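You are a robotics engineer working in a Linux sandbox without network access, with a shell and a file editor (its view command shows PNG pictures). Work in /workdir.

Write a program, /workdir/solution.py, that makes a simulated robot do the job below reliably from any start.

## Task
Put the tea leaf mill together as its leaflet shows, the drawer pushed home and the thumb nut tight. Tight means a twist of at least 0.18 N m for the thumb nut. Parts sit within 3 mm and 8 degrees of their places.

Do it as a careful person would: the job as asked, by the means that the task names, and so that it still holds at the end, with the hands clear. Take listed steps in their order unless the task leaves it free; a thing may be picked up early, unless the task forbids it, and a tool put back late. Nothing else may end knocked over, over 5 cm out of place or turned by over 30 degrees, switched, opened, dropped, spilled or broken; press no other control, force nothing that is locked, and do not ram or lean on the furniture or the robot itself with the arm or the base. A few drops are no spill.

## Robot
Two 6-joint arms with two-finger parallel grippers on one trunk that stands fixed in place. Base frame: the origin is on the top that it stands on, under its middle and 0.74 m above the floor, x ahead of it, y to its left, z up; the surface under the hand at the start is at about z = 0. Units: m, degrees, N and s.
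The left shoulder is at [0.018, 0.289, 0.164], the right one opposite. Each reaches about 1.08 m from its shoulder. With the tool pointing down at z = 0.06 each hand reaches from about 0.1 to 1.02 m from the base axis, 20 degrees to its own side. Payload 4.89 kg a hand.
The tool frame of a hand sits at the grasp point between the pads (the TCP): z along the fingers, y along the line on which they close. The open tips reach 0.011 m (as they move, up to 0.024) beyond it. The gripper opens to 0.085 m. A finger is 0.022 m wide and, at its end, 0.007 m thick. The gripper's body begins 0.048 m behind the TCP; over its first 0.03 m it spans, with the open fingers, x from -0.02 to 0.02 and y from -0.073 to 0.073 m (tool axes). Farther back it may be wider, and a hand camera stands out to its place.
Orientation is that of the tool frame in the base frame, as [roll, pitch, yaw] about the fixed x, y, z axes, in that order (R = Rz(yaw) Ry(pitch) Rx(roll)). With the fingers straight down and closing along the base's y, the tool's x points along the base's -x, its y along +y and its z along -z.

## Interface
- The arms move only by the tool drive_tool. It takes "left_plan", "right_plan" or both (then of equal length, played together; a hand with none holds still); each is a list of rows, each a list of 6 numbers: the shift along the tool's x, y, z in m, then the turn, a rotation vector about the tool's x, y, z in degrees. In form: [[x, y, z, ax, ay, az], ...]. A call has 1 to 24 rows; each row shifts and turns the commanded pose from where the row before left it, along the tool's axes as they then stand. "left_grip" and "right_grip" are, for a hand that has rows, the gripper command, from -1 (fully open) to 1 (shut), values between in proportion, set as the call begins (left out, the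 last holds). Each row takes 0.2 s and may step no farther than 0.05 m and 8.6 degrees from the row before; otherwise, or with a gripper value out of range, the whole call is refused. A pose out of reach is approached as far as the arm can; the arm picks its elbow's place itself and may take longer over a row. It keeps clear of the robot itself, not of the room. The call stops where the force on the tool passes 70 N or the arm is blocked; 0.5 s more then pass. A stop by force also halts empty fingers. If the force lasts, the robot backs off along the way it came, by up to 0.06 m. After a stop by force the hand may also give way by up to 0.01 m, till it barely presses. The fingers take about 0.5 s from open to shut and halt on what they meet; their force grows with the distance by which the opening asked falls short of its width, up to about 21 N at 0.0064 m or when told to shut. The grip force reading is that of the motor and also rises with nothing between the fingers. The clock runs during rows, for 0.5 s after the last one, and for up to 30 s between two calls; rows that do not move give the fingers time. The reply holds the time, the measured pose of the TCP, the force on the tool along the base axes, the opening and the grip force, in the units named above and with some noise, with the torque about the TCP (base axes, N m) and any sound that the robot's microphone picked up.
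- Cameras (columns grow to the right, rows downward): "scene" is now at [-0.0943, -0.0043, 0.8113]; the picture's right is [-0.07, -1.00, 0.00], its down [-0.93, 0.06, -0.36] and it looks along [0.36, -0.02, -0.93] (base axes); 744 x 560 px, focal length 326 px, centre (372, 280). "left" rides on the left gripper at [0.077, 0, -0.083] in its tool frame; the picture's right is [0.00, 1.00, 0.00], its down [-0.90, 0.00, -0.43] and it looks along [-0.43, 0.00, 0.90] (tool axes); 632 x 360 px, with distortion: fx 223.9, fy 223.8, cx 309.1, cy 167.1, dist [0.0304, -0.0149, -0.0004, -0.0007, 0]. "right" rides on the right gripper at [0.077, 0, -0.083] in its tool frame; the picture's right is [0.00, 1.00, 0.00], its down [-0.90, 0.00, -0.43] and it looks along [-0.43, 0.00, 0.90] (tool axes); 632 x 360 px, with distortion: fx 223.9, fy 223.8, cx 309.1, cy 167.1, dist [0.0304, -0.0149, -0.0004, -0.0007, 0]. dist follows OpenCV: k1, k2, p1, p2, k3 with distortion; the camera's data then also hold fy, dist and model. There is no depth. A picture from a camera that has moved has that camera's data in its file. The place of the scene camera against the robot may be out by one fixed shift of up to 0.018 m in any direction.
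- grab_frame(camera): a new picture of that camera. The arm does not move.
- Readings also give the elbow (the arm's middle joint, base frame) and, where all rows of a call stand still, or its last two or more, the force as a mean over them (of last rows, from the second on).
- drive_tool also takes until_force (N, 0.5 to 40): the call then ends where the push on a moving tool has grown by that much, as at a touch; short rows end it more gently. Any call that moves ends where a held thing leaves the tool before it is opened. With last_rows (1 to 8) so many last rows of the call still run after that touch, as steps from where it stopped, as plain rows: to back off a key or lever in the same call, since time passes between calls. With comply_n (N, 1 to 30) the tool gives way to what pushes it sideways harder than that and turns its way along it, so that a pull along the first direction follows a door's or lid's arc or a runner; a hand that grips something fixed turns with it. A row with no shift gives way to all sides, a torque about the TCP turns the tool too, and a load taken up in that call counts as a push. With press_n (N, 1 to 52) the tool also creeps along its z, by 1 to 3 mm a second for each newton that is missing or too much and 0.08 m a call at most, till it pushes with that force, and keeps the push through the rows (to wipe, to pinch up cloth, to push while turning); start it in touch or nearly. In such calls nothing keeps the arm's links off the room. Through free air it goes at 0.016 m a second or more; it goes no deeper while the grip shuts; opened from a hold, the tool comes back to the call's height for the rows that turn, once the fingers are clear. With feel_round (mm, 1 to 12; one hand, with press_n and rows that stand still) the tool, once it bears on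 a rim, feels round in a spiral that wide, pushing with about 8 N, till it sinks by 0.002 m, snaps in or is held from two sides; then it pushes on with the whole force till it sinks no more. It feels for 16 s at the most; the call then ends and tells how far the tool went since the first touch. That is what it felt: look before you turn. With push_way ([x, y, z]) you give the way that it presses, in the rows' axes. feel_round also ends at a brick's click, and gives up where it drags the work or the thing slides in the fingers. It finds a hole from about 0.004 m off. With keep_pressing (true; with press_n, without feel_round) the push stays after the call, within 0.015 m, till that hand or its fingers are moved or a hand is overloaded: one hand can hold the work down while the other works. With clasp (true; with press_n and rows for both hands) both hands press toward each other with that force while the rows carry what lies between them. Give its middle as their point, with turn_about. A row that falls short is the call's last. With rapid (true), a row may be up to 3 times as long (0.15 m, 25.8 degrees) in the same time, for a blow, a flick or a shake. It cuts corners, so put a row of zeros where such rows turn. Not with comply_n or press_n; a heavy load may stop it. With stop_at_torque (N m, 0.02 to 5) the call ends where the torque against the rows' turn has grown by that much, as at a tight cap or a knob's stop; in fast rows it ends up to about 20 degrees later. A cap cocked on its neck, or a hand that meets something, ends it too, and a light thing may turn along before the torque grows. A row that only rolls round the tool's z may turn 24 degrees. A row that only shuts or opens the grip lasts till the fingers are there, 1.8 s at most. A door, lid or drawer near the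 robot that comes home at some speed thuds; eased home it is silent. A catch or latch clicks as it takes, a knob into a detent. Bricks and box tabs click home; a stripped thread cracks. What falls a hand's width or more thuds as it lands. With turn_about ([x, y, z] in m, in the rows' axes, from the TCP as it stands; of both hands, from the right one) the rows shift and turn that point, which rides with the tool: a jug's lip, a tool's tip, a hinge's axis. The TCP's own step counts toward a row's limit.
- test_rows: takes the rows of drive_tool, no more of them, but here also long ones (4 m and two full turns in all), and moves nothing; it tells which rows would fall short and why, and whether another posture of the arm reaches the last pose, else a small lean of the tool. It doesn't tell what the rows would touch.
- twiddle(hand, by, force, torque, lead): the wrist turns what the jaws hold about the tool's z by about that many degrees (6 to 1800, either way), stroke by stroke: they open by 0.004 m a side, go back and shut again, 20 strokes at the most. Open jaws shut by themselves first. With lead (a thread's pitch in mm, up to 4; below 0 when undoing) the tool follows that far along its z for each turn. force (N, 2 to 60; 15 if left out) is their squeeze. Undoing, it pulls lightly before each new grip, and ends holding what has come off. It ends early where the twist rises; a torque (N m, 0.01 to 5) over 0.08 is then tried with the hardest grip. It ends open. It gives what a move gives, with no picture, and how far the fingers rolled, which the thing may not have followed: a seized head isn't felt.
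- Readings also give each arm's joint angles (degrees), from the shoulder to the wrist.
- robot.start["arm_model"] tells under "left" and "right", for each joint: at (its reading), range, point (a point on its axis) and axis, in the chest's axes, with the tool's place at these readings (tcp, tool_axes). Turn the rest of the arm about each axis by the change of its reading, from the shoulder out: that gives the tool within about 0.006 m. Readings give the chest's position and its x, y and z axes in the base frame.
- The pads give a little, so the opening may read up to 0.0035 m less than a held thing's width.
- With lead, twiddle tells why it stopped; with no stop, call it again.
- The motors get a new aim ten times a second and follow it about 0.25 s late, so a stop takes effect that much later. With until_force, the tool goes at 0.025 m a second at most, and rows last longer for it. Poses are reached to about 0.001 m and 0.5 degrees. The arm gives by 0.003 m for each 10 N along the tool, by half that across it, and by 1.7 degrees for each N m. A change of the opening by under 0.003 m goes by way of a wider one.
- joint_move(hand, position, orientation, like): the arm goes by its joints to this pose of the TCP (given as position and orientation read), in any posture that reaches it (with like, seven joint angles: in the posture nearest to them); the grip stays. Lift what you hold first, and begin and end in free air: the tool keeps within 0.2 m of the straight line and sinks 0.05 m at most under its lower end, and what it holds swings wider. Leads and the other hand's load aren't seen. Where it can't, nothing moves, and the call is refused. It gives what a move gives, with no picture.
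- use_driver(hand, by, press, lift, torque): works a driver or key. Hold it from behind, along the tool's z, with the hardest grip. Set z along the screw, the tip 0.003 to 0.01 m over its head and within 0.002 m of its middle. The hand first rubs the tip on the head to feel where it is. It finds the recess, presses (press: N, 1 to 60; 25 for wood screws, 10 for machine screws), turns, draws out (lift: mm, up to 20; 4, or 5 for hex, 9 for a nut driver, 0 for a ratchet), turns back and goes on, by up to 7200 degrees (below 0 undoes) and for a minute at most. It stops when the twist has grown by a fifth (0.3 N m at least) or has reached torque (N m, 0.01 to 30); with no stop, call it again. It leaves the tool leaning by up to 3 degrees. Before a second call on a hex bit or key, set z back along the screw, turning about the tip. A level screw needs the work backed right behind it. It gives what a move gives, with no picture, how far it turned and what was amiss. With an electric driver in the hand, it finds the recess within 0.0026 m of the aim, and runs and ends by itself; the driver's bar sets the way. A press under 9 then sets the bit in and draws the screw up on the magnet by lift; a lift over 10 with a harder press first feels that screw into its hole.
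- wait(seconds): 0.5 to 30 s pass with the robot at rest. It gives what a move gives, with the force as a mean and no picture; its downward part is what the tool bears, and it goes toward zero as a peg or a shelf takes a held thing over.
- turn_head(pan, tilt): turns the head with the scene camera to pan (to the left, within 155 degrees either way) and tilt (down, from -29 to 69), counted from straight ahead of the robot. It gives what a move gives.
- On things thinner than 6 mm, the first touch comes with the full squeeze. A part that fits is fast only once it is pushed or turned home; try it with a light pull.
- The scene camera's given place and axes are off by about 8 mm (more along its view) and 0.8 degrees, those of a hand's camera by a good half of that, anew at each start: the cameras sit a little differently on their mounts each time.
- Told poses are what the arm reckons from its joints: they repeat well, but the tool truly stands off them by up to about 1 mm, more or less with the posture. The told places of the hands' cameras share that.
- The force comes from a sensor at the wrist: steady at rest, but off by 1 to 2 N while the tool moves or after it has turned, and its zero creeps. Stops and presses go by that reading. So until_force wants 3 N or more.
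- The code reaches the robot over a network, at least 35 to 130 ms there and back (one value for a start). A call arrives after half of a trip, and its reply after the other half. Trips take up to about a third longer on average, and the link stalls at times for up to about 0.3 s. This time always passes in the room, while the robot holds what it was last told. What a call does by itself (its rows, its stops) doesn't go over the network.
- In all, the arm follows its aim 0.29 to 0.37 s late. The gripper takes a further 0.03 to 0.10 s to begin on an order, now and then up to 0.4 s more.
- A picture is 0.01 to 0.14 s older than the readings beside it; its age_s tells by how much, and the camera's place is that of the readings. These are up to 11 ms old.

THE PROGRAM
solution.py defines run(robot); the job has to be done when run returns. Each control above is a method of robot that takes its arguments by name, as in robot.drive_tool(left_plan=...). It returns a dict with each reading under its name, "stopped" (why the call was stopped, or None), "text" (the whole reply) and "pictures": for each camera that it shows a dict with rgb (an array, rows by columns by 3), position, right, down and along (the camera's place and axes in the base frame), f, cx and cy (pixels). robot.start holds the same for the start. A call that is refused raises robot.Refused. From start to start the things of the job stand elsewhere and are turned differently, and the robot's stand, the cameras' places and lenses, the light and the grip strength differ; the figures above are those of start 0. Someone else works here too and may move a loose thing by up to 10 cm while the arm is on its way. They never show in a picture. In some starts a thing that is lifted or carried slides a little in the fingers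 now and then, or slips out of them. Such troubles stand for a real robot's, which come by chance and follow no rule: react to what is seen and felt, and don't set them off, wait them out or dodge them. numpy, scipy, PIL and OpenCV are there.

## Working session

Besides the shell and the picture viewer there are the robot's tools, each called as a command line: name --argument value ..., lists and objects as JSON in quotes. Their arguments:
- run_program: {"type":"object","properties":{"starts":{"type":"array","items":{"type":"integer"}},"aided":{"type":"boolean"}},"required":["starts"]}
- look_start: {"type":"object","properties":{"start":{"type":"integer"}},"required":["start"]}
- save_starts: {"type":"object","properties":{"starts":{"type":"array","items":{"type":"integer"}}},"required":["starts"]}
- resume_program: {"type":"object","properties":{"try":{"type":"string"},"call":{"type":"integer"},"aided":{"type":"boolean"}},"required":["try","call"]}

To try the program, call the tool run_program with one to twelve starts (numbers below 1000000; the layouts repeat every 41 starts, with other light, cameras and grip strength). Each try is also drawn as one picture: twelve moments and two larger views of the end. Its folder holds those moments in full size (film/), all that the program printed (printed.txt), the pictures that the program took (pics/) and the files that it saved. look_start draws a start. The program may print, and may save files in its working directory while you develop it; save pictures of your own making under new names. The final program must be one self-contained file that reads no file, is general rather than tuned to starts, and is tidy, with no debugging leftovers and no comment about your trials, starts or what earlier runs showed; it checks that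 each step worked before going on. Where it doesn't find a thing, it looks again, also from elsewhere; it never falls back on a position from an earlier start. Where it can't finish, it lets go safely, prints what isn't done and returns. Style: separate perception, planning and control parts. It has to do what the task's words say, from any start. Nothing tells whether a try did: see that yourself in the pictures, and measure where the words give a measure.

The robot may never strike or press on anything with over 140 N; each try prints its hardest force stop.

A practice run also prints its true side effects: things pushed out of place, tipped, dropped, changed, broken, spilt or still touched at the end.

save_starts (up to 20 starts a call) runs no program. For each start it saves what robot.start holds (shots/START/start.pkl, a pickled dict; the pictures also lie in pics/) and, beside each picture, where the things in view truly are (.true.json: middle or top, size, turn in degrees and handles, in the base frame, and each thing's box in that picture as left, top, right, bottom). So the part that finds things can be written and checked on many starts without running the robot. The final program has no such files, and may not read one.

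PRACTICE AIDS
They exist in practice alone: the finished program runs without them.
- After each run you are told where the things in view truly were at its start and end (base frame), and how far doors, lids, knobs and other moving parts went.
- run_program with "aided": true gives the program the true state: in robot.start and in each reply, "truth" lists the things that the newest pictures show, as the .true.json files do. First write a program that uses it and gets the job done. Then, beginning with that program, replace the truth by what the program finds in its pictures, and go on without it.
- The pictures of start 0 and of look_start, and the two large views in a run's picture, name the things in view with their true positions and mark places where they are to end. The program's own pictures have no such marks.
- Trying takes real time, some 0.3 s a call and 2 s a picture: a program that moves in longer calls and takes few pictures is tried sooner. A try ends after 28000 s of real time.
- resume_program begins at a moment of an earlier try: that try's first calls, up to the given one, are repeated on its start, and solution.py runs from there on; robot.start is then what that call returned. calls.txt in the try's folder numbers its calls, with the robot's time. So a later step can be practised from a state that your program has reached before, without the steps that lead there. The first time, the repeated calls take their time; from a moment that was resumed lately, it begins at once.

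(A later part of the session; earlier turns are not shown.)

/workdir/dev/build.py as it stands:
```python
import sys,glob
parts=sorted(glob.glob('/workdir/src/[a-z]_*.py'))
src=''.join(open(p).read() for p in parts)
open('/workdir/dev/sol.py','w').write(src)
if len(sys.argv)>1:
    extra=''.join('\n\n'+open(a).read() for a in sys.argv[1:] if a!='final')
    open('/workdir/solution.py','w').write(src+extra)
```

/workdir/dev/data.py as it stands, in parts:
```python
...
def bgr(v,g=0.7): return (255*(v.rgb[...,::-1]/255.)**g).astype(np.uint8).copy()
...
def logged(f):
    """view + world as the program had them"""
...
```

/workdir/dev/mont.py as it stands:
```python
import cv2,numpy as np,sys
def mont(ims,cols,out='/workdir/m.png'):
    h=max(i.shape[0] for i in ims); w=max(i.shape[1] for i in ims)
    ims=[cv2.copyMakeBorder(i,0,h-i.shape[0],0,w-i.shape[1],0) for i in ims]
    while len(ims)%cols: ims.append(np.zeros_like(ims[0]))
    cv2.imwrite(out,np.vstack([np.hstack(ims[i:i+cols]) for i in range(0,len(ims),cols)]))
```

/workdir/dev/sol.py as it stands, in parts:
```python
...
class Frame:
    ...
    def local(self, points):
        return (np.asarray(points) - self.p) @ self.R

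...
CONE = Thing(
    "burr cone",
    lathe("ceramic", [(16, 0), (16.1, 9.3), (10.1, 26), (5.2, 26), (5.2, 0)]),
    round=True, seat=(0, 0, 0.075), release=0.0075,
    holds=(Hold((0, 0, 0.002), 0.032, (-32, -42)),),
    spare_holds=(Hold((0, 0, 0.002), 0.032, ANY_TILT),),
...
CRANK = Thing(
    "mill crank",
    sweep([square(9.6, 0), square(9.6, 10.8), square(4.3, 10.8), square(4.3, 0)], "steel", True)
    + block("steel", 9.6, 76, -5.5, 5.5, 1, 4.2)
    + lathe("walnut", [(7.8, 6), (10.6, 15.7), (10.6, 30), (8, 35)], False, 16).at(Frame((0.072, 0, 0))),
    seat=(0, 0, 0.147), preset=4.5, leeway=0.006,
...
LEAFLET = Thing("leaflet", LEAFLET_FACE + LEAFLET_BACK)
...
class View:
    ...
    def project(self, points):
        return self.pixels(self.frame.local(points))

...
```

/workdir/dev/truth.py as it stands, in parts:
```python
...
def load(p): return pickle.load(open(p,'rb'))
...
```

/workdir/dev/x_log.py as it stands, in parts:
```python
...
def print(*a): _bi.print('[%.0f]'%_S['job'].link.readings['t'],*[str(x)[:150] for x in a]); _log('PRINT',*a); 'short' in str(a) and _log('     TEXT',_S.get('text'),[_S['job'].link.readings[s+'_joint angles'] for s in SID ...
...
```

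```bash
cd /workdir && cat src/c_perception.py | head -290
```

```text
# =============================================================================
# Perception
# =============================================================================


# How each material differs from the table: hue and its spread (degrees), usual saturation, range of brightness (logs).
MATERIALS = {
    "paper": (-12, 30, 0.10, -0.9, 1.0),
    "ceramic": (-22, 25, 0.11, -0.5, 1.0),
    "steel": (-45, 30, 0.13, -0.9, 1.5),
    "iron": (-55, 30, 0.12, -2.2, -0.2),
    "walnut": (10, 30, 0.40, -1.8, 0.1),
    "beech": (45, 14, 0.42, -1.3, 0.4),
    "copper": (38, 20, 0.60, -2.3, 0.3),
    "brass": (63, 14, 0.55, -1.2, 1.0),
}
GLARING = ("steel", "brass")  # these may shine white


def ramp(values, zero, one):
    return np.clip((values - zero) / (one - zero), 0, 1)


def finger_hulls(opening):
    """Convex point sets that cover what a hand's camera sees of its own gripper, in the tool frame."""
    half, tip = opening / 2, tip_reach(opening)
    hulls = [list(itertools.product((-0.032, 0.032), (-0.04, 0.04), (-0.052, -0.1)))]
    for s, (depth, outline) in itertools.product((-1, 1), (
            (0.0115, [(half + y, tip - z) for y in (0, 0.008) for z in (0, 0.038)]),
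            (0.014, [(half + y, tip - z) for y, z in ((0.004, 0.018), (0.012, 0.018), (0, 0.04),
                                                      (-0.004, 0.056), (0.022, 0.05))]),
            (0.02, [(half, tip - 0.045), (half + 0.022, tip - 0.046), (0.05 + 0.27 * opening, -0.075),
                    (0.012, -0.06), (0.02, -0.09)]))):
        hulls.append([(x, s * y, z) for x in (-depth, depth) for y, z in outline])
    return hulls


def camera_frame(picture):
    axes = np.column_stack([picture["right"], picture["down"], picture["along"]])
    return Frame(picture["position"], Rotation.from_matrix(axes).as_matrix())


class View:
    """A picture of a hand's camera, freed of distortion.

    It is given the hand's frame and opening, the camera's told place on it, and the capsules of the other links.
    """

    def __init__(self, picture, hand, opening, camera, capsules, offset=None):
        self.focal = np.array([picture["f"], picture.get("fy", picture["f"])], float)
        self.centre = np.array([picture["cx"], picture["cy"]], float)
        self.size = np.array(picture["rgb"].shape[1::-1])
        lens = np.array([[self.focal[0], 0, self.centre[0]], [0, self.focal[1], self.centre[1]], [0, 0, 1]])
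        maps = cv2.initUndistortRectifyMap(lens, np.array(picture.get("dist", np.zeros(5)), float), None, lens,
                                           tuple(self.size), cv2.CV_32FC1)
        self.rgb = cv2.remap(np.float32(picture["rgb"]), *maps, cv2.INTER_CUBIC,
                             borderMode=cv2.BORDER_REPLICATE).clip(0, 255)
        self.framed = (np.dstack(maps) > 1).all(axis=2) & (np.dstack(maps) < self.size - 2).all(axis=2)
        self.hand, self.opening, self.told, self.capsules = hand, opening, hand * camera, capsules
        self.aim(offset)

    def aim(self, offset):
        """Sets how the camera truly sits against its told place (None: not known yet), and what the robot hides."""
        self.frame = self.told * (offset or Frame())
        self.calibrated = offset is not None
        fingers = np.zeros(self.size[::-1], np.uint8)
        for hull in finger_hulls(self.opening):
            self.cover(fingers, self.hand(hull))
        spare = 5 if offset else 31
        blocked = cv2.dilate(fingers, np.ones((spare, spare), np.uint8)) > 0
        balls = np.vstack([np.c_[np.linspace(a, b, n), np.full(n, radius + 0.004)] for a, b, radius in self.capsules
                           for n in [2 + int(2 * np.linalg.norm(b - a) / radius)]])
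        centres = balls[:, :3] - self.frame.p
        tangent = np.sqrt(np.maximum(np.sum(centres**2, axis=1) - balls[:, 3]**2, 1e-6))
        links = (self.rays @ centres.T > tangent).any(axis=2)
        self.open = self.framed & ~blocked & ~self.enlarged(links)

    @property
    def rays(self):
        """The directions of a coarse grid of pixels, in the base frame."""
        grid = np.dstack(np.meshgrid(*(np.arange(1.5, n, 4) for n in self.size)))
        return unit(np.dstack([(grid - self.centre) / self.focal, np.ones(grid.shape[:2])])) @ self.frame.R.T

    def enlarged(self, coarse):
        return cv2.resize(np.float32(coarse), tuple(self.size)) > 0.25

    def pixels(self, seen):
        """Of points in the camera's frame."""
        return seen[..., :2] / np.maximum(seen[..., 2:], 0.01) * self.focal + self.centre

    def project(self, points):
        return self.pixels(self.frame.local(points))

    def blur(self, point):
        """How far out it may be in telling where on the table this point is, for the camera's unsteady aim."""
        sight = self.frame.p - point
        return 0.004 * np.linalg.norm(sight) ** 3 / max(sight[2], 0.01) ** 2

    def cover(self, mask, points):
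        """Fills the convex outline of the points."""
        cv2.fillConvexPoly(mask, cv2.convexHull(np.int32(self.project(points).round())), 1)

    def lookup(self, image, pixels):
        """The image's values at these pixels; zero beyond its border."""
        columns, rows = np.moveaxis(np.int32(pixels + 0.5), -1, 0)
        return image[rows.clip(0, self.size[1] - 1), columns.clip(0, self.size[0] - 1)] * (
            (pixels > 0) & (pixels < self.size - 1)).all(axis=-1)

    @cached_property
    def grain(self):
        """The usual step in the root of the colour across a line where there is no edge."""
        smooth = cv2.blur(np.sqrt(self.rgb + 8), (3, 1))
        return float(np.median(np.linalg.norm(smooth[2:] - smooth[:-2], axis=2)[self.open[1:-1]]))

    def on_level(self, z):
        """Where the rays of the coarse grid meet this level; far away for those that do not."""
        rays = self.rays
        return self.frame.p + rays * (self.frame.p[2] - z) / np.maximum(-rays[..., 2:], 1e-3)

    @cached_property
    def colours(self):
        """Hue, saturation and brightness, as they differ from those of the table, which is the greenest large area."""
        red, green, blue = np.moveaxis(np.log(cv2.GaussianBlur(self.rgb, (0, 0), 0.9) + 5), 2, 0)
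        logs = np.dstack([red - green, green - blue, (red + green + blue) / 3])
        ground = self.on_level(0)
        likely = self.open[2::4, 2::4] & (np.abs(ground[..., :2] - (0.33, 0)) < (0.4, 0.5)).all(axis=2)
        spots = logs[2::4, 2::4][likely if likely.sum() > 200 else self.open[2::4, 2::4]]
        spots = spots[spots[:, 2] >= np.percentile(spots[:, 2], 90) - 1.0]
        tries = spots[::len(spots) // 150 + 1]
        alike = np.linalg.norm(tries[:, None, :2] - spots[:, :2], axis=2) < 0.03
        large = alike.sum(axis=1) >= 0.3 * alike.sum(axis=1).max()
        table = np.median(spots[alike[large][tries[large, 0].argmin()]], axis=0)
        for _ in range(3):
            table = np.median(spots[np.linalg.norm(spots[:, :2] - table[:2], axis=1) < 0.03], axis=0)
        logs -= table
        return azimuth(logs), np.hypot(logs[..., 0], logs[..., 1]), logs[..., 2]

    @cached_property
    def evidence(self):
        """By material, for each pixel: 1 where it looks like that, -1 like the table, -0.2 like neither."""
        hue, saturation, brightness = map(np.float32, self.colours)
        maps = {}
        for material, (own_hue, spread, usual, darkest, lightest) in MATERIALS.items():
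            like = (ramp(np.abs(wrap(hue - own_hue)), 1.3 * spread, 0.6 * spread)
                    * ramp(saturation, 0.15 * usual, 0.45 * usual) * ramp(saturation, 3 * usual, 2 * usual)
                    * ramp(brightness, darkest - 0.25, darkest) * ramp(brightness, lightest + 0.25, lightest))
            if material in GLARING:
                like = np.maximum(like, 0.7 * ramp(brightness, 0.15, 0.35))
            maps[material] = ramp(saturation, 0.025, 0.055) * (0.8 + 1.2 * like) - 1
        return maps

    def table_bounds(self):
        """The least and the greatest x and y of the table that it shows."""
        _, saturation, brightness = self.colours
        table = np.uint8((saturation < 0.035) & (brightness > -0.8) & self.open)
        table = cv2.morphologyEx(table, cv2.MORPH_OPEN, np.ones((9, 9), np.uint8))[2::4, 2::4]
        _, labels, sizes, _ = cv2.connectedComponentsWithStats(table)
        points = self.on_level(0)[labels == 1 + sizes[1:, cv2.CC_STAT_AREA].argmax()]
        return np.percentile(points[:, :2], (0.1, 99.9), axis=0)


def outline(view, body, hiders, spacing=2.5):
    """Points on the visible edges of a body, in its own frame, and the edges' normals in the picture."""
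    shape, seen = body.shape, view.frame.inverse() * body.place
    corners = seen(shape.vertices)
    facing = (np.sum((shape.normals @ seen.R.T) * corners[shape.faces[:, 0]], axis=1) < 0)[shape.edge_faces]
    ends = shape.edge_ends[(facing[:, 0] != facing[:, 1]) | facing.all(axis=1) & shape.creased]
    spans = np.diff(view.pixels(corners[ends]), axis=1)[:, 0]
    lengths = np.minimum(np.linalg.norm(spans, axis=1), 400)
    marks = np.arange(spacing / 2, lengths.sum(), spacing)
    edge = np.searchsorted(np.cumsum(lengths), marks)
    share = ((np.cumsum(lengths)[edge] - marks) / lengths[edge])[:, None]
    points = shape.vertices[ends[edge, 0]] * share + shape.vertices[ends[edge, 1]] * (1 - share)
    normals = unit(spans[edge]) @ [[0, 1], [-1, 0]]
    pixels = view.pixels(seen(points))
    shown = (seen(points)[:, 2] > 0.03) & view.lookup(view.open, pixels + 2 * normals) & view.lookup(
        view.open, pixels - 2 * normals)
    for hider in hiders:
        corners = view.frame.local(hider.place(hider.shape.vertices))
        box = view.pixels(corners)
        near = shown & (pixels >= box.min(axis=0)).all(axis=1) & (pixels <= box.max(axis=0)).all(axis=1)
        if near.any():
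            shown[near] = ~hidden(seen(points[near]), corners[hider.shape.faces])
    return points[shown], normals[shown]


def edges_near(view, pixels, normals, reach):
    """Looks along each normal for an edge: its offset in pixels, and its strength against the picture's grain."""
    offsets = np.arange(-reach - 1.25, reach + 1.3, 0.25)
    line = pixels[:, None] + offsets[:, None] * normals[:, None]
    along = (normals @ [[0, -1], [1, 0]])[:, None]
    profile = sum(cv2.remap(view.rgb, np.float32(line + k * along), None, cv2.INTER_CUBIC) for k in (-1, 0, 1)) / 3
    noise = 2 * np.sqrt(profile.mean(axis=(1, 2)) + 8) * (view.grain + 0.04)
    step = np.linalg.norm(profile[:, 8:] - profile[:, :-8], axis=2) / noise[:, None]
    before, peak, after, offsets = step[:, :-2], step[:, 1:-1], step[:, 2:], offsets[5:-5]
    score = np.minimum(peak, 15) * np.exp(-(offsets / reach) ** 2) * ((peak > before) & (peak >= after))
    best = np.arange(len(score)), score.argmax(axis=1)
    bend = np.minimum(before[best] - 2 * peak[best] + after[best], -1e-6)
    found = score[best] > 0
    return (offsets[best[1]] + 0.125 * (before[best] - after[best]) / bend) * found, peak[best] * found


@dataclass
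class Body:
    """A shape at a place. Its slack gives the likely errors: along its axes in mm, then about them in degrees."""

    shape: Shape
    place: Frame
    slack: tuple = (0, 0, 0, 0, 0, 0)
    support: float = 0.0  # the share of its visible outline that was found on edges
    points: int = 0  # how many points of its outline were visible
    colour: float = 0.0  # the mean evidence of the pixels that it covers
    share: float = 0.0  # how much of it can be seen

    @property
    def quality(self):
        return self.colour * self.support**2 * min(self.share / 0.5, 1) * (self.points >= 15)

    @property
    def merit(self):
        """To choose among ways that one thing may lie: the points of its outline that were found, less the others."""
        return self.points * (2 * self.support - 1)


def fit_edges(views, bodies, others=(), reach=0.006, mount_slack=(0,) * 6, view_slack=(0,) * 6):
    """Moves the bodies till their outlines lie on the pictures' edges; the others only hide them.

    The camera's mount, and its place in each view, may give as well. Returns the bodies and the mount's change.
    """
    slacks = [body.slack for body in bodies] + [mount_slack] + [view_slack] * len(views)
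    spread = (np.maximum(slacks, 1e-4) * np.repeat([0.001, np.pi / 180], 3)).ravel()
    change = np.zeros((len(slacks), 6))
    frames, mount = [view.frame for view in views], len(bodies)
    for narrowing in (1, 0.7, 0.45, 0.3, 0.15, 0.05, 0, 0):
        moved = [replace(body, place=body.place * Frame.twist(step), support=0.0, points=0)
                 for body, step in zip(bodies, change)]
        rows, misses, weights = [np.zeros((0, len(spread)))], [np.zeros(0)], [np.zeros(0)]
        for (v, view), (b, body) in itertools.product(enumerate(views, mount + 1), enumerate(moved)):
            view.frame = frames[v - mount - 1] * Frame.twist(change[mount] + change[v])
            points, normals = outline(view, body, [*moved, *others])
            if len(points) < 10:
                continue
            seen = view.frame.local(body.place(points))
            span = np.clip(round(4 * narrowing * reach * view.focal[0] / np.median(seen[:, 2])) / 4, 1.5, 25)
            offsets, strengths = edges_near(view, view.pixels(seen), normals, span)
            pull = normals * view.focal / seen[:, 2:]
            pull = np.c_[pull, -np.sum(pull * seen[:, :2], axis=1) / seen[:, 2]]
            own = pull @ view.frame.R.T @ body.place.R
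            row = np.zeros((len(points), len(slacks), 6))
            row[:, b] = np.c_[own, np.cross(points, own)]
            row[:, mount] = row[:, v] = -np.c_[pull, np.cross(seen, pull)]
            rows.append(row.reshape(len(points), -1) * spread / span)
            misses.append(offsets / span)
            weights.append(np.clip((strengths - 2) / 6, 0, 1))
            body.support += np.sum((strengths > 2.5) & (np.abs(offsets) < 1))
            body.points += len(points)
        rows, misses, weights = np.vstack(rows), np.concatenate(misses), np.concatenate(weights)
        step = np.zeros(len(spread))
        for scale in (1.0, 0.7, 0.5, 0.4, 0.4):
            trust = weights / (1 + ((misses - rows @ step) / scale) ** 2) ** 2
            step = np.linalg.solve(rows.T @ (trust[:, None] * rows) + np.eye(len(step)),
                                   rows.T @ (trust * misses) - change.ravel() / spread)
        change += (step * spread).reshape(-1, 6)
    for view, frame in zip(views, frames):
        view.frame = frame
    return [replace(last, place=body.place * Frame.twist(step), support=last.support / max(last.points, 1))
            for body, last, step in zip(bodies, moved, change)], Frame.twist(change[mount])


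def best_place(score, middle, step, reach, yaws):
    """Searches the table round a point, coarse to fine, for the place and yaw with the highest score."""
    turn = yaws[1] - yaws[0] if len(yaws) > 1 else 0
    for _ in range(4):
        grid = np.arange(-reach, reach + 1) * step
        points = middle + np.array(list(itertools.product(grid, grid, [0.0])))
        scores = np.array([score(points, yaw) for yaw in yaws])
        row, column = np.unravel_index(scores.argmax(), scores.shape)
        yaw, middle = yaws[row], points[column]
        step, turn, reach = step / 2.2, turn / 2.2, 2
        yaws = np.unique(yaw + turn * np.arange(-2, 3))
    return Frame.upright(*middle, yaw)


class Search:
    """Looks in one view for things on the table, first by their colours and then by their edges."""

    GOOD = 0.25  # the least quality of a find
```

```bash
cd /workdir && cat src/c_perception.py | tail -n +291
```

```text
    def __init__(self, view, table, known=()):
        self.view, self.table, self.known = view, table, known
        self.unexplained = view.open.copy()
        for body in known:
            self.unexplained &= ~self.silhouette(body, 1)

    def silhouette(self, body, grown):
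        mask = np.zeros(self.unexplained.shape, np.uint8)
        for piece in body.shape.pieces:
            self.view.cover(mask, body.place(piece))
        return cv2.dilate(mask, np.ones((2 * grown + 1,) * 2, np.uint8)) > 0

    def within(self, points):
        return ((points[..., :2] > self.table[0] + 0.015) & (points[..., :2] < self.table[1] - 0.015)).all(axis=-1)

    def on_table(self, body):
        """Whether a body is within the table's bounds, and the table shows round it."""
        band = self.silhouette(body, 8) & ~self.silhouette(body, 2) & self.unexplained
        return self.within(body.place.p) and np.sum(self.view.colours[1][band] < 0.05) > 0.4 * band.sum()

    def cover_sum(self, shape, turn, points, images):
        """For the turned shape at each of the points: the images (by material) summed over it, and its apparent area."""
        samples, areas, materials = shape.samples
        spots = points[:, None] + turn(samples)
        sight = self.view.frame.p - spots
        weights = np.maximum(np.sum(areas @ turn.R.T * sight, axis=2), 0) / np.linalg.norm(sight, axis=2) ** 3
        pixels = self.view.project(spots)
        values = np.zeros(weights.shape)
        for material in np.unique(materials):
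            values[:, materials == material] = self.view.lookup(images[material], pixels[:, materials == material])
        return np.sum(values * self.view.lookup(self.unexplained, pixels) * weights, axis=1), weights.sum(axis=1)

    def colour(self, shape, place):
        """The mean evidence for a shape at a place, and the share of it that can be seen."""
        turn, point = Frame(R=place.R), place.p[None]
        (total,), (area,) = self.cover_sum(shape, turn, point, self.view.evidence)
        (seen,), _ = self.cover_sum(shape, turn, point, dict.fromkeys(MATERIALS, self.unexplained))
        return total / max(seen, 1e-9), seen / area

    def seeds(self, thing, near, count=3):
        """Where the thing's colours gather most."""
        view, ground = self.view, self.view.on_level(thing.middle[2])
        allowed = self.within(ground)
        if near is not None:
            allowed &= np.linalg.norm((ground - near.p)[..., :2], axis=2) < 0.13 + thing.radius
        like = np.max([view.evidence[material] for material in np.unique(thing.shape.materials)], axis=0)
        like = cv2.resize(np.maximum(like, 0) * self.unexplained, allowed.shape[::-1], interpolation=cv2.INTER_AREA)
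        heat = cv2.GaussianBlur(like * allowed, (0, 0), 0.12 * thing.radius * view.focal[0] / view.frame.p[2]) * allowed
        for _ in range(count):
            if heat.max() < 0.05:
                return
            seed = ground[np.unravel_index(heat.argmax(), heat.shape)] * (1, 1, 0)
            heat *= np.linalg.norm((ground - seed)[..., :2], axis=2) > 2 * thing.radius
            yield seed

    def refine(self, shape, place, reach):
        """The body that the edges show near this place."""
        along_view = 0.7 if self.view.calibrated else 6
        (body,), _ = fit_edges([self.view], [Body(shape, place, (10, 10, 0.3, 0, 0, 5))], self.known, reach,
                               view_slack=(0.5, 0.5, along_view, 0.1, 0.1, 0.1))
        body.colour, body.share = self.colour(shape, body.place)
        return body

    def turns(self, thing, shape, place, reach, yaw=None):
        """The bodies near this place in all the turns that look much the same; only the nearest to a yaw, if given."""
        places = [place * Frame.upright(0, 0, 0, turn) for turn in np.arange(0, 360, 360 / thing.likeness)]
        if yaw is not None:
            places = [min(places, key=lambda turned: abs(wrap(turned.yaw - yaw)))]
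        return [self.refine(shape, turned, reach) for turned in places]

    def candidates(self, thing, shape, near=None, yaw=None):
        """For each spot where the thing may be, anywhere or within a shove of the place near: its turns there."""
        centre = Frame(-thing.middle * (1, 1, 0))
        yaws = np.arange(0, 1 if thing.round else 360 / thing.likeness if thing is thing.part else 360, 15.0)
        for seed in self.seeds(thing, near):
            place = best_place(
                lambda points, turn: self.cover_sum(shape, Frame.upright(0, 0, 0, turn) * centre, points, self.view.evidence)[0],
                seed, thing.radius / 4, 4, yaws) * centre
            if np.prod(self.colour(shape, place)) > 0.12:
                yield self.turns(thing, shape, self.refine(shape, place, 0.003 + thing.radius / 12).place, 0.003, yaw)

    def find(self, thing, shape, near=None, yaw=None):
        """The best body for the thing; None where it is not seen."""
        found = [max(bodies, key=lambda body: body.merit) for bodies in self.candidates(thing, shape, near, yaw)]
        return max((body for body in found if body.quality > self.GOOD and self.on_table(body)),
                   key=lambda body: body.quality, default=None)


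def find_leaflet(views):
    """It stands beyond the parts and faces the robot. Returns its place, or None."""
    searches = [Search(view, None) for view in views]
    place = best_place(lambda points, yaw: sum(
        search.cover_sum(LEAFLET_FACE, Frame.upright(0, 0, 0, yaw), points, search.view.evidence)[0] for search in searches),
        np.array([0.5, 0, 0]), 0.035, 9, np.arange(-30.0, 31, 10))
    (body,), _ = fit_edges(views, [Body(LEAFLET_FACE, place, (15, 15, 0, 0, 0, 3))], reach=0.015,
                           view_slack=(4, 4, 5, 0.5, 0.5, 0.5))
    colours, shares = np.transpose([search.colour(LEAFLET_FACE, body.place) for search in searches])
    return body.place if colours @ shares > 0.4 * max(shares.sum(), 0.5) else None


SEARCH_ORDER = (MILL, DRAWER, HOPPER, LID, RING, CRANK, CONE, NUT)  # the large and plain ones first


def bodies_of(world, but=()):
    return [Body(world.shape(thing), place) for thing, place in world.places.items() if thing.part not in but]


def take_in(world, view, held=()):
    """Brings the world up to date with a view, in which the held bodies hide some of it. Returns the parts it shows."""
    shown = {}
    for part in filter(world.loose, SEARCH_ORDER):
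        search = Search(view, world.table, [*bodies_of(world, but=[part]), *held])
        form = world.form(part) or part
        shape, believed = world.shape(form), world.places.get(form)
        yaw = world.last_seen[MILL].yaw if part is MILL and MILL in world.last_seen else None
        colour, share = (0, 0) if believed is None else search.colour(shape, believed)
        body = None
        if share > 0.2:
            bodies = search.turns(form, shape, believed, 0.004 if view.calibrated else 0.012,
                                  None if form is DRAWER else believed.yaw)
            body = max(bodies, key=lambda turned: turned.merit + 10 * (turned is bodies[0]))
        if body is None or body.quality < 0.4:
            bar = body.quality + 0.05 if body else 0.5 if believed else 0
            for other_form in part.forms if part in world.tumbled else [form]:
                other = search.find(other_form, world.shape(other_form), believed, yaw)
                if other and other.quality > bar:
                    form, body, bar = other_form, other, other.quality
        if body and body.quality > 0.15:
            shown[part] = body
            blur = view.blur(body.place(form.middle))
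            if form not in world.places or blur < 0.004 or np.linalg.norm(body.place.p - believed.p) > 1.5 * blur:
                world.put(form, Frame.upright(*body.place.p[:2], 0, body.place.yaw))
        elif colour < -0.3 and share > 0.4:
            world.forget(part)
    return shown


def attitude(world, part, views):
    """The form and the place of a tumbled part that agree best with these close views; None if none does."""
    others, near = bodies_of(world, but=[part]), world.last_seen[part]
    guesses = [(form, body.place) for view, form in itertools.product(views, part.forms)
               for body in next(Search(view, world.table, others).candidates(form, form.shape, near), ())]
    flat, leaning = ((5, 5, 0.5, 0, 0, 5), 0.004, 0.6), ((6, 6, 6, 12, 12, 12), 0.008, 0.5)
    for slack, reach, least in (flat, leaning):
        fits = [(form, fit_edges(views, [Body(form.shape, place, slack)], others, reach,
                                 view_slack=(0.4, 0.4, 0.4, 0.07, 0.07, 0.07))[0][0]) for form, place in guesses]
        fits = [(form, body) for form, body in fits if body.support > least and body.place.lean < 25]
        if fits:
            form, body = max(fits, key=lambda fit: fit[1].merit)
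            return form, Frame.upright(*body.place(form.middle)[:2], 0, body.place.yaw) * Frame(form.middle * (-1, -1, 0))
    return None


def calibrate(world, views):
    """How the camera of these views of the mill truly sits against its told place; None if they do not agree."""
    places = [take_in(world, view).get(MILL) for view in views]
    if not all(places):
        return None
    middle = Frame(np.mean([body.place.p for body in places], axis=0) * (1, 1, 0), world.places[MILL].R)
    (mill,), mount = fit_edges(views, [Body(world.shape(MILL), middle, (10, 10, 0, 0, 0, 3))], bodies_of(world, but=[MILL]),
                               0.014, mount_slack=(6, 6, 6, 1, 1, 1))
    world.put(MILL, mill.place)
    for reach in (0.005, 0.003):
        things = set()
        for view in views:
            view.aim(mount)
            things.update(take_in(world, view))
        bodies = [Body(world.shape(thing), world.places[thing], (5, 5, 0, 0, 0, 3)) for thing in things & {*world.places}]
        _, change = fit_edges(views, bodies, bodies_of(world, but=things), reach,
                              mount_slack=(4, 4, 4, 0.8, 0.8, 0.8), view_slack=(0.4, 0.4, 0.4, 0.07, 0.07, 0.07))
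        mount = mount * change
    for view in views:
        view.aim(mount)
    places = [take_in(world, view).get(MILL) for view in views]
    agree = all(places) and np.ptp([body.place.p for body in places], axis=0).max() < 0.003
    return mount if agree else None


def slot_signs(view, mill):
    """For each quarter turn of the mill: how well the view shows its front, and how unlike its sides the middle is."""
    hue, saturation, brightness = view.colours
    images = saturation * np.cos(np.radians(hue)), saturation * np.sin(np.radians(hue)), brightness
    signs = np.zeros((4, 2))
    for quarter in range(4):
        place = mill * Frame.upright(0, 0, 0, 90 * quarter)
        sight = view.frame.p - place((0, -0.054, 0.04))
        pixels = view.project(place([[[(x, y, z) for x in xs for z in np.linspace(*zs, 5)]
                                      for xs in (np.linspace(-0.02, 0.02, 6), (-0.046, -0.042, -0.038, 0.038, 0.042, 0.046))]
                                     for y, zs in ((-0.0527, (0.02, 0.04)), (-0.0553, (0.058, 0.067)))]))
        facing = -unit(sight) @ place.R[:, 1]
        if facing > 0.2 and view.lookup(view.open, pixels).all():
            means = np.stack([view.lookup(image, pixels).mean(axis=2) for image in images], axis=-1)
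            signs[quarter] = facing / np.linalg.norm(sight), np.linalg.norm(means[:, 0] - means[:, 1], axis=1).sum()
    return signs


def front_of(signs):
    """The quarter turn that brings the mill's frame round to its slot, from the signs of some views; None if unclear."""
    signs = np.array([np.zeros((4, 2)), *signs])
    weights, contrasts = signs[signs[..., 0].argmax(axis=0), np.arange(4)].T
    contrasts = np.where(weights > 0.6, contrasts, 0.3)
    *_, second, best = np.argsort(contrasts)
    return best if contrasts[best] > contrasts[second] + 0.12 else None


def follow_load(view, load, others):
    """The body of a held part, which may have slid down or swung between the pads; the load is brought up to date.

    Only the change since the first view counts, so the errors of the camera and of the shape drop out.
    """
    def fit(shape, place, slack, reach=0.003):
        return fit_edges([view], [Body(shape, place, slack)], others, reach)[0][0]

    if not load.looked:
        slack = (3, 3, 3, 2, 2, 0 if load.form.round else 1)
        load.looked = view.hand.inverse() * fit(load.form.shape, view.hand * load.in_tool, slack, 0.004).place
    pads = view.hand * load.pads
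    shape = load.form.shape.at(load.pads.inverse() * load.slip * load.looked)
    still = fit(shape, pads, (0,) * 6)
    moved = max((fit(shape, pads * Frame.twist((0, 0, -slide, 0, np.radians(swing), 0)), (0.3, 0, 4, 0, 4, 0))
                 for slide, swing in [(0, 0), *itertools.product((0.002, 0.005, 0.009), (0, 4, -4))]),
                key=lambda body: body.support)
    if moved.support > max(still.support + 0.04, 0.6):
        load.slip = view.hand.inverse() * moved.place * load.pads.inverse() * load.slip
    return Body(load.form.shape, view.hand * load.slip * load.looked, support=max(still.support, moved.support))


def seat_check(view, world, part):
    """How far a fitted part stands out of its seat, the way that it went in; infinite if the mill looks as if without it."""
    def fit(body, *others):
        return fit_edges([view], [body], others, 0.004)[0][0]

    rest = mill_shape(tuple(other for other in world.fitted if other is not part))
    bare = fit(Body(rest, world.places[MILL], (2, 2, 0, 0, 0, 1)))
    seat = bare.place * Frame(part.seat)
    if part is DRAWER:
        out, farthest, slack = -AXES[Y], 0.065, (0.3, 5, 0.3, 0, 0, 0)
    else:
        out, farthest, slack = UP, SPINDLE_TIP - part.seat[2], (0.3, 0.3, 4, 1, 1, 0 if part.round else 5)
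    body = max((fit(Body(part.shape, seat * Frame(out * distance), slack), bare)
                for distance in np.arange(0, farthest + 0.003, 0.006)), key=lambda body: body.support)
    gain = body.merit + fit(Body(rest, bare.place), body).merit - fit(Body(rest, bare.place)).merit
    return seat.local(body.place.p) @ out if gain > 0.25 * body.points > 4 else np.inf
```

```bash
cd /workdir && cat dev/data.py dev/lg.py dev/t_att.py; grep -n "shown\|>>\|PRINT\|LEAFLET\|MOUNT" runs/032_start6/log.txt | cut -c1-520 | head -50
```

```text
from truth import *
from mont import mont
import glob,os
_m=load('/workdir/shots/0/start.pkl'); LINK={h:Linkage(_m['arm_model'][h],np.array(_m['chest position'])) for h in SIDES}
class _L: pass
_l=_L(); _l.readings=_m; NOMINAL=Frame(CAMERA_IN_TOOL,(Arm(_l,'right',LINK['right']).frame.inverse()*camera_frame(_m['pictures']['right'])).R)
def view_of(f,offset=None):
    d=load(f); side=d.get('side','right'); l=_L(); l.readings=d['last']; arms={h:Arm(l,h,LINK[h]) for h in SIDES}
    caps=[*MAST,*arm_capsules(LINK[side],arms[side].state)[:6],*arm_capsules(LINK[OTHER[side]],arms[OTHER[side]].state)]
    v=View(d['pic'],arms[side].frame,arms[side].opening,Frame(*d['camera']) if 'camera' in d else NOMINAL,caps,offset); v.side=side; v.name=f[5:-4]
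    T={**d.get('known',{}),**{t['name']:t for t in d['truth'] or []}}
    v.truth={BYNAME[n]:true_place(t) for n,t in T.items()}; v.raw={BYNAME[n]:t for n,t in T.items()}; v.inview=[BYNAME[t['name']] for t in d['truth'] or []]
    return v
RUNS=sorted(glob.glob('runs/014_*'),key=lambda p:int(p.split('start')[1]))
def bgr(v,g=0.7): return (255*(v.rgb[...,::-1]/255.)**g).astype(np.uint8).copy()
def crop(v,shape,place,others=(),size=300,pad=12,dots=True,tag=''):
    P,N=outline(v,Body(shape,place),[Body(shape,place),*others],2.0); uv=v.project(place(P)); all_=v.project(place(shape.vertices))
    c=(all_.min(0)+all_.max(0))/2; r=(all_.max(0)-all_.min(0)).max()/2+pad; k=size/(2*r)
    A=np.array([[k,0,size/2-k*c[0]],[0,k,size/2-k*c[1]]]); im=cv2.warpAffine(bgr(v),A,(size,size),flags=cv2.INTER_CUBIC)
    if len(P) and dots:
        o,s=edges_near(v,uv,N,1.5)
        for p,oo,ss in zip(uv@A[:,:2].T+A[:,2],o,s): cv2.circle(im,tuple(int(round(x)) for x in p),1,(0,255,0) if ss>2.5 and abs(oo)<.9 else (0,0,255),-1)
    cv2.putText(im,tag,(3,12),0,0.4,(0,255,255),1)
    return im
def tw(F): return np.r_[F.p*1000,Rotation.from_matrix(F.R).as_rotvec(degrees=True)]
def thing_of(n): return BYNAME[n] if isinstance(n,str) else tipped(BYNAME[n[0]],*n[1:])
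def logged(f):
    """view + world as the program had them"""
    d=load(f); m=d['mount'] and Frame(*d['mount']); v=view_of(f,m)
    W=World(); W.table=d['table']; W.fitted=tuple(BYNAME[n] for n in d['fitted'])
    for n,p in d['places'].items(): W.put(thing_of(n),Frame(*p))
    W.tumbled={BYNAME[n] for n in d.get('tumbled',())}
    for n,p in d.get('last_seen',{}).items(): W.last_seen.setdefault(BYNAME[n],Frame(*p))
    v.step=d['step']; v.load=None
    if d['load']:
        part=thing_of(d['load'][0]); v.load=W.loads[v.side]=Load(part,Hold((0,0,0),d['load'][2],()),Frame(*d['load'][1]))
    return v,W

def recal(run,side='right'):
    fs=[f for f in sorted(glob.glob(run+'/v*.pkl')) if load(f)['step']=='calibrate' and load(f)['side']==side][:4]
    vs=[logged(f) for f in fs]
    return calibrate(vs[-1][1],[v for v,_ in vs])
import sys,re
# lg.py run from_t to_t [width]: compact log
f,a,b=sys.argv[1],float(sys.argv[2]),float(sys.argv[3]); w=int(sys.argv[4]) if len(sys.argv)>4 else 200; t=0
keep=sys.argv[5].split(',') if len(sys.argv)>5 else None
for l in open('runs/%s/log.txt'%f):
    m=re.match(r'  #\d+ t([\d.]+)',l)
    if m: t=float(m.group(1))
    if a<=t<=b:
        l=re.sub(r' M \[[^]]*\]','',l.rstrip()).replace('drive_tool ','').replace('right_','').replace('left_','').replace(', ',' ').replace(' ; missing []','').replace("'","").replace('the commanded pose is now the measured one','')
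        if keep and 'shown:' in l: l='     shown: '+' | '.join(x for x in l[12:].split(' | ') if x.split()[0:1] and x.split()[0] in keep)+(' ;'+l.split(';')[-1] if 'missing' in l else '')
        l=re.sub(r'seen-vs-used \[[^]]*\] ','',l); l=re.sub(r'stopped in row (\d+) \(\w+ hand\): ',r'STOP\1 ',l).replace('the force on the tool changed by as much as was asked','force').replace('until_force','uf')
        if 'picture' in l: print(l.split()[2],end=' '); continue
        print(l.strip()[:w])
"""attitude offline on the logged inspections"""
from data import *
import sys,re,time,sol
def nm(t): return t.name.split()[-1]+('' if t is t.part else '(%s%d)'%('XYZ'[t.axis],t.angle))
_fit=sol.fit_edges; LOG=[]
def fit(views,bodies,*a,**k):
    r=_fit(views,bodies,*a,**k)
    if len(views)>1: LOG.append((bodies[0].shape,bodies[0].slack[3],r[0][0]))
    return r
sol.fit_edges=fit
for run in sys.argv[1:]:
    cur=None; seen=set()
    for l in open(run+'/log.txt'):
        if l.startswith('>> inspect'): part=BYNAME[l[11:].strip()]; cur=[]
        m=re.search(r'picture (v\d+)',l)
        if m and cur is not None: cur.append(m.group(1))
        if l.startswith('>> ') and 'inspect' not in l and 'calibrate' not in l: cur=None
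        if 'ATTITUDE' in l and cur:
            key=l[l.index('true'):]
            if key in seen and 'None' not in l or len(os.environ.get('ONLY',''))and os.environ['ONLY'] not in part.name: continue
            seen.add(key)
            vs=[logged(f'{run}/{c}.pkl') for c in cur[-6:][1::2]]; W=vs[-1][1]; LOG.clear(); t0=time.time()
            r=attitude(W,part,[v for v,_ in vs]); th=vs[-1][0].raw[part]
            best={}
            for sh,loose,b in LOG:
                k=nm([f for f in part.forms if f.shape is sh][0])+'~'*bool(loose)
                if k not in best or b.merit>best[k].merit: best[k]=b
            print(run[5:],cur[-1],'true',th['tilt'],th['yaw'],'->',r and (nm(r[0]),((r[1](r[0].middle)-th['centre'])*1000).round(1).tolist(),round(r[1].yaw)),'%.0fs'%(time.time()-t0),' '.join('%s %.2f/%d'%(k,b.support,b.merit) for k,b in sorted(best.items(),key=lambda x:-x[1].merit)[:4]),flush=True)
            if r and len(sys.argv)>1 and th['tilt']>5:
                W.put(*r); l_=type('L',(),{})(); l_.readings=load(f'{run}/{cur[-1]}.pkl')['last']; W.wall=0.55
                P=Planner(W,{h:Arm(l_,h,LINK[h]) for h in SIDES}); g=P.direct(r[0]) or P.relay(r[0]); print('      grasp',g and (g.choice.side,nm(g.load.form),g.load.hold,g.choice.way[-1][3:]))
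1:>> survey
12:     LEAFLET [475.1, 12.0, 0.0, -0.0, 0.0, 8.5] [5.5, 0.3, 0.0, -0.0, 0.0, -0.5] wall 0.5927717736098844 [[-0.054, -0.598], [0.731, 0.591]]
13:     shown: crank c0.80 s0.85 v0.9 e[5.9, 6.7] y-0.7 | cone c0.81 s0.62 v0.8 e[327.1, -6.5] ; missing ['base', 'drawer', 'hopper', 'lid', 'ring', 'nut']
14:     shown: crank c0.91 s0.94 v0.7 e[-1.6, -4.8] y0.3 ; missing ['base', 'drawer', 'hopper', 'lid', 'ring', 'nut']
15:     shown: base c0.56 s0.93 v1.0 e[1.1, -0.3] y-179.8 | drawer c0.89 s0.81 v1.0 e[6.1, -1.4] y-178.4 | hopper c0.90 s0.81 v1.0 e[3.8, 4.8] | lid c0.74 s0.94 v1.0 e[4.7, 6.1] | ring c0.81 s0.83 v1.0 e[4.7, 1.0] | crank c0.77 s0.94 v1.0 e[1.6, 5.5] y-0.4 | cone c0.78 s0.48 v0.8 e[326.3, -5.2] | nut c0.97 s0.86 v1.0 e[4.3, 8.8] ; missing []
16:     shown: base c0.66 s0.93 v1.0 e[-1.6, -6.7] y179.8 | drawer c0.99 s0.79 v1.0 e[0.1, -6.1] y0.4 | hopper c0.68 s0.72 v1.0 e[-1.4, -4.1] | lid c0.85 s0.88 v1.0 e[-2.2, -5.8] | ring c0.69 s0.77 v1.0 e[-1.2, -5.4] | crank c0.88 s0.99 v1.0 e[-1.7, -5.4] y0.3 | nut c1.00 s0.87 v1.0 e[-1.7, -5.0] ; missing []
17:>> calibrate right
20:     shown: base c0.62 s0.98 v1.0 e[-2.4, -3.7] y-180.0 | hopper c0.92 s0.94 v0.7 e[-2.6, -2.8] | lid c0.82 s0.93 v1.0 e[-3.7, -3.7] | nut c0.92 s0.93 v1.0 e[-3.2, -3.1] ; missing []
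23:     shown: base c0.66 s0.85 v1.0 e[1.8, -5.5] y180.0 | drawer c0.98 s0.80 v1.0 e[3.7, -2.9] y0.0 | hopper c0.83 s0.93 v0.5 e[3.6, -1.0] | ring c0.69 s0.87 v1.0 e[1.9, -3.4] ; missing []
26:     shown: base c0.72 s0.91 v1.0 e[-2.3, -3.9] y-180.0 | drawer c0.95 s0.90 v0.9 e[-2.3, -4.1] y-0.1 | hopper c0.93 s0.97 v0.5 e[-2.5, -2.3] | lid c0.77 s0.86 v1.0 e[-3.7, -3.6] | ring c0.80 s0.86 v1.0 e[-4.2, -3.7] | nut c0.89 s0.88 v1.0 e[-3.4, -3.8] ; missing []
30:     shown: base c0.63 s0.91 v0.9 e[-3.7, 1.6] y179.9 | drawer c0.80 s0.79 v0.9 e[-4.1, 1.4] y0.7 | hopper c0.83 s0.91 v0.4 e[-4.7, 2.3] | lid c0.32 s0.89 v1.0 e[-4.9, 3.0] | ring c0.69 s0.97 v0.7 e[-3.9, 0.7] | crank c0.59 s0.80 v1.0 e[-6.2, 3.2] y-1.8 | nut c0.76 s0.85 v1.0 e[-5.3, 5.1] ; missing []
31:     MOUNT [3.2, -0.4, -2.2, -0.2, 0.2, -0.0]
32:     shown: base c0.62 s0.97 v1.0 e[0.1, -0.4] y-179.9 | hopper c0.92 s0.95 v1.0 e[-0.1, -0.2] | lid c0.82 s0.92 v1.0 e[-1.0, -0.8] | nut c0.93 s0.91 v1.0 e[-0.5, -0.9] ; missing []
33:     shown: base c0.71 s0.84 v1.0 e[0.0, -0.3] y-179.8 | drawer c0.99 s0.84 v1.0 e[-0.2, -0.0] y0.3 | hopper c0.85 s0.93 v0.5 e[0.3, -0.0] | ring c0.77 s0.87 v1.0 e[-0.7, -0.4] ; missing []
34:     shown: base c0.71 s0.89 v1.0 e[0.4, -0.8] y-180.0 | drawer c0.96 s0.90 v0.9 e[-0.4, -0.3] y0.0 | hopper c0.94 s0.98 v0.8 e[-0.3, -0.5] | lid c0.77 s0.90 v1.0 e[-1.0, -1.0] | ring c0.79 s0.85 v1.0 e[-1.0, -0.5] | nut c0.91 s0.88 v1.0 e[-0.7, -1.3] ; missing []
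35:     shown: base c0.70 s0.86 v0.9 e[-0.0, -1.0] y-180.0 | drawer c0.79 s0.80 v0.9 e[-0.4, -0.3] y0.8 | hopper c0.85 s0.89 v0.5 e[-0.5, -0.6] | lid c0.35 s0.98 v1.0 e[-1.4, -0.6] | ring c0.69 s0.97 v0.7 e[-1.0, -0.6] | crank c0.51 s0.87 v1.0 e[-1.0, 0.3] y-0.5 | nut c0.80 s0.95 v1.0 e[-1.3, 0.1] ; missing []
36:>> find_front 
40:>> turn_mill right [297.0, 53.0, 225.0, -55.0, 0.0] score 0.015
44:     shown: base c0.65 s0.89 v1.0 e[0.0, 0.1] y0.1 | drawer c0.97 s0.93 v1.0 e[-0.8, 0.4] y0.1 | hopper c0.91 s0.86 v0.8 e[-0.5, -0.0] | lid c0.63 s0.94 v0.3 e[-1.7, 0.1] | ring c0.78 s0.93 v1.0 e[-1.2, 0.2] ; missing []
53:     shown: base c0.67 s0.90 v1.0 e[-0.2, 0.1] y-0.3 | hopper c0.92 s0.79 v0.6 e[-0.3, -0.7] | lid c0.82 s0.95 v1.0 e[-1.4, -1.1] | nut c0.92 s0.85 v1.0 e[-1.1, -1.5] ; missing []
54:>> find_front
58:     shown: base c0.60 s0.83 v1.0 e[0.2, 0.6] y-0.1 | drawer c0.80 s0.84 v1.0 e[0.1, 0.5] y0.1 | hopper c0.84 s1.00 v0.7 e[-0.2, -0.5] | lid c0.40 s0.95 v0.9 e[-1.3, 0.5] | ring c0.65 s0.98 v0.7 e[-0.7, 0.0] | crank c0.60 s0.85 v1.0 e[-0.7, 2.1] y-0.4 ; missing []
62:>> take right [86.0, 197.0, 30.0, 1.0, -42.0] score -0.003 drawer
70:     shown: drawer c0.93 s0.91 v1.0 e[0.7, -0.5] y0.3 | ring c0.77 s0.86 v1.0 e[0.0, -0.8] ; missing []
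73:     shown: drawer c0.89 s0.89 v1.0 e[0.9, -0.1] y-0.0 | ring c0.61 s0.86 v0.9 e[-0.0, -0.8] ; missing []
78:     shown: ring c0.55 s0.75 v0.9 e[0.3, -1.4] ; missing []
80:>> slide_in right [332.0, 143.0, 39.0, 68.0, -42.0] score 0.014 drawer
84:     shown: hopper c0.88 s0.77 v1.0 e[0.6, -0.6] | ring c0.43 s0.93 v1.0 e[-0.2, 0.1] | crank c0.80 s0.77 v0.9 e[-0.1, -4.4] y-0.5 ; missing []
89:     shown: base c0.64 s0.79 v0.6 e[-0.2, 0.1] y-0.7 | ring c0.55 s0.95 v0.6 e[-2.3, 0.1] ; missing []
93:     shown: base c0.68 s0.82 v0.7 e[0.2, 0.3] y-0.1 | ring c0.69 s0.92 v0.9 e[-1.9, -0.0] ; missing []
97:     shown: base c0.67 s0.76 v0.6 e[0.2, 0.5] y-0.6 | ring c0.34 s0.92 v1.0 e[-1.9, 0.3] ; missing []
99:>> push_home   
106:>> check powder drawer
107:>> seating powder drawer
114:     shown: base c0.51 s0.89 v1.0 e[0.3, 0.5] y-0.3 | hopper c0.80 s0.89 v1.0 e[-0.3, -0.3] | lid c0.51 s0.96 v1.0 e[-1.0, 1.0] | ring c0.20 s0.97 v0.8 e[-0.8, 0.0] | nut c0.87 s0.95 v1.0 e[-0.4, 1.4] ; missing []
116:PRINT Setback: the burr cone cannot be reached
117:PRINT Setback: the burr cone cannot be reached
118:PRINT Setback: the burr cone cannot be reached
119:PRINT Setback: the burr cone cannot be reached
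120:PRINT Setback: the burr cone cannot be reached
121:PRINT Setback: the burr cone cannot be reached
122:PRINT Setback: the burr cone cannot be reached
123:PRINT Setback: the burr cone cannot be reached
124:PRINT Not done: burr cone, burr ring, copper hopper, hopper lid, mill crank, thumb nut
125:PRINT end; calls 98 pictures 19 real 301 s cpu 37 s
```

```bash
cd /workdir && grep -n "shown\|>>\|PRINT\|LEAFLET\|MOUNT" runs/032_start8/log.txt | cut -c1-520 | head -20;  grep -n "crank" runs/032_start8/log.txt | cut -c1-420 | head -20
```

```text
1:>> survey
12:     LEAFLET [521.5, 13.2, 0.0, 0.0, 0.0, 0.1] [5.1, -3.3, 0.0, 0.0, 0.0, 1.1] wall 0.5503174690948481 [[-0.053, -0.651], [0.736, 0.553]]
13:     shown: drawer c0.59 s0.71 v1.0 e[-1.7, -2.5] y0.4 ; missing ['base', 'hopper', 'lid', 'ring', 'crank', 'cone', 'nut']
14:     shown: drawer c0.98 s0.89 v1.0 e[5.7, -1.8] y0.8 | lid c0.97 s0.94 v0.7 e[5.1, -5.9] | crank c0.90 s0.54 v0.5 e[288.7, 2.7] y115.5 ; missing ['base', 'hopper', 'ring', 'cone', 'nut']
15:     shown: base c0.62 s0.87 v1.0 e[-3.7, -5.7] y0.7 | drawer c0.62 s0.66 v0.6 e[-0.6, -2.1] y1.8 | hopper c0.87 s0.71 v1.0 e[-3.8, -0.8] | lid c0.67 s0.78 v1.0 e[-3.5, -1.6] | cone c0.85 s0.86 v1.0 e[-1.8, -2.1] | nut c0.95 s0.97 v1.0 e[-2.4, -1.8] ; missing ['ring']
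16:     shown: base c0.69 s0.90 v1.0 e[6.2, -1.9] y0.7 | drawer c0.97 s0.80 v0.5 e[6.2, 0.9] y2.0 | hopper c0.62 s0.94 v1.0 e[3.8, -2.8] | lid c0.98 s0.88 v1.0 e[8.5, -1.1] | ring c0.76 s0.74 v1.0 e[5.0, 3.1] | cone c0.99 s0.88 v1.0 e[4.1, 0.5] | nut c0.95 s0.94 v1.0 e[5.0, -0.2] ; missing []
17:>> calibrate right
20:     shown: base c0.65 s0.96 v1.0 e[6.1, 3.0] y0.7 | hopper c0.90 s0.98 v1.0 e[6.6, 4.4] | lid c0.75 s0.97 v1.0 e[8.3, 3.2] | nut c0.94 s0.90 v0.5 e[5.5, 3.9] ; missing []
23:     shown: base c0.79 s0.88 v0.8 e[-4.2, 7.2] y0.8 | drawer c0.95 s0.83 v1.0 e[0.3, 13.8] y1.6 | ring c0.77 s0.88 v1.0 e[0.1, 23.2] | cone c1.00 s0.92 v1.0 e[-5.8, 17.7] | nut c0.92 s1.00 v1.0 e[-4.1, 11.4] ; missing []
26:     shown: base c0.72 s0.93 v1.0 e[6.9, 3.7] y0.7 | hopper c0.93 s0.88 v1.0 e[6.9, 4.8] | lid c0.83 s0.96 v1.0 e[8.8, 4.3] ; missing []
29:     shown: base c0.70 s0.94 v1.0 e[5.5, -8.8] y0.8 | drawer c0.82 s0.71 v1.0 e[1.1, 3.2] y0.6 | hopper c0.84 s0.92 v0.6 e[8.2, -9.5] | lid c0.63 s0.76 v0.8 e[11.0, -14.1] | nut c0.98 s0.94 v1.0 e[3.9, -3.9] ; missing []
30:     MOUNT [-0.3, -4.9, 2.7, 0.3, 0.1, 0.1]
31:     shown: base c0.65 s0.97 v1.0 e[0.5, -0.6] y0.6 | hopper c0.93 s0.99 v1.0 e[0.4, 0.2] | lid c0.86 s0.98 v1.0 e[0.9, 0.4] | nut c0.97 s0.94 v1.0 e[-0.4, -0.5] ; missing []
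32:     shown: base c0.77 s0.89 v0.8 e[-0.0, -0.4] y0.7 | drawer c0.96 s0.72 v1.0 e[0.5, 1.1] y1.3 | ring c0.71 s0.87 v1.0 e[-0.2, 1.8] | cone c0.93 s0.92 v1.0 e[0.2, -3.5] | nut c0.90 s0.96 v1.0 e[-0.4, -1.0] ; missing []
33:     shown: base c0.72 s0.93 v1.0 e[0.9, -0.1] y0.6 | hopper c0.92 s0.86 v1.0 e[0.4, 0.7] | lid c0.81 s0.94 v1.0 e[0.9, 1.3] | nut c0.96 s0.83 v0.8 e[-0.6, -0.2] ; missing []
34:     shown: base c0.64 s0.95 v1.0 e[0.5, -1.0] y0.8 | drawer c0.91 s0.91 v1.0 e[0.1, 1.0] y0.3 | hopper c0.81 s0.94 v0.6 e[-0.7, 2.0] | lid c0.60 s0.86 v0.6 e[-2.6, 6.3] | nut c0.97 s0.96 v1.0 e[-0.7, -0.1] ; missing []
35:>> find_front 
39:>> take right [433.0, 39.0, 31.0, -42.0, -32.0] score 0.015 drawer
43:     shown: base c0.63 s0.85 v0.8 e[0.3, -2.6] y0.7 | drawer c0.91 s0.80 v1.0 e[2.6, 1.4] y0.8 | hopper c0.81 s0.95 v0.8 e[1.1, 0.2] | ring c0.75 s0.85 v1.0 e[-0.4, -0.3] | cone c0.97 s0.88 v1.0 e[-0.7, -1.5] | nut c0.96 s1.00 v1.0 e[-0.3, -1.7] ; missing []
47:     shown: drawer c0.92 s0.75 v1.0 e[2.6, 0.6] y0.6 | nut c0.78 s0.99 v1.0 e[-0.1, -1.8] ; missing []
13:     shown: drawer c0.59 s0.71 v1.0 e[-1.7, -2.5] y0.4 ; missing ['base', 'hopper', 'lid', 'ring', 'crank', 'cone', 'nut']
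14:     shown: drawer c0.98 s0.89 v1.0 e[5.7, -1.8] y0.8 | lid c0.97 s0.94 v0.7 e[5.1, -5.9] | crank c0.90 s0.54 v0.5 e[288.7, 2.7] y115.5 ; missing ['base', 'hopper', 'ring', 'cone', 'nut']
206:     shown: hopper c0.94 s0.91 v1.0 e[0.5, -0.4] | lid c0.77 s0.89 v1.0 e[0.9, 0.0] | crank c0.87 s0.56 v0.5 e[288.8, 2.9] y117.2 ; missing []
266:PRINT Setback: the mill crank cannot be reached
267:PRINT Setback: the mill crank cannot be reached
268:PRINT Setback: the mill crank cannot be reached
269:PRINT Setback: the mill crank cannot be reached
270:PRINT Setback: the mill crank cannot be reached
271:PRINT Setback: the mill crank cannot be reached
272:PRINT Setback: the mill crank cannot be reached
273:PRINT Setback: the mill crank cannot be reached
274:PRINT Not done: mill crank, thumb nut
```

```bash
cd /workdir && cat > dev/t_false.py <<'EOF'
from data import *
import sys
ims=[]
for run,fs,part in (('032_start6',(1,2,3,4),CONE),('032_start8',(1,2,3,4),CRANK)):
    for n in fs:
        v,W=logged(f'runs/{run}/v{n:03d}.pkl'); _,W2=logged(f'runs/{run}/v{12:03d}.pkl')
        im=bgr(v); p=v.project(W2.places[part](part.middle)).astype(int); cv2.circle(im,tuple(map(int,p)),16,(0,0,255),1)
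        t=load(f'runs/{run}/v012.pkl')['known'].get(part.name)
        if t: cv2.circle(im,tuple(map(int,v.project(np.array(t['centre'])))),16,(0,255,0),1)
        ims.append(im)
    print(run,W2.places[part].p,t and t['centre'],W2.places[LEAFLET].p,W2.places[LEAFLET].yaw,W2.places[LEAFLET].local(W2.places[part].p))
cv2.imwrite('m.png',np.vstack([np.hstack(ims[i:i+2]) for i in range(0,8,2)]))
EOF
rm -f m.png; python3 dev/build.py; python3 dev/t_false.py
```

```text
032_start6 [0.605 0.238 0.   ] [0.279, 0.243, 0.013] [0.475 0.012 0.   ] 8.54501422276864 [0.162 0.204 0.   ]
032_start8 [ 0.639 -0.189  0.   ] [0.333, -0.224, 0.018] [0.522 0.013 0.   ] 0.09790462838850472 [ 0.118 -0.203  0.   ]
```

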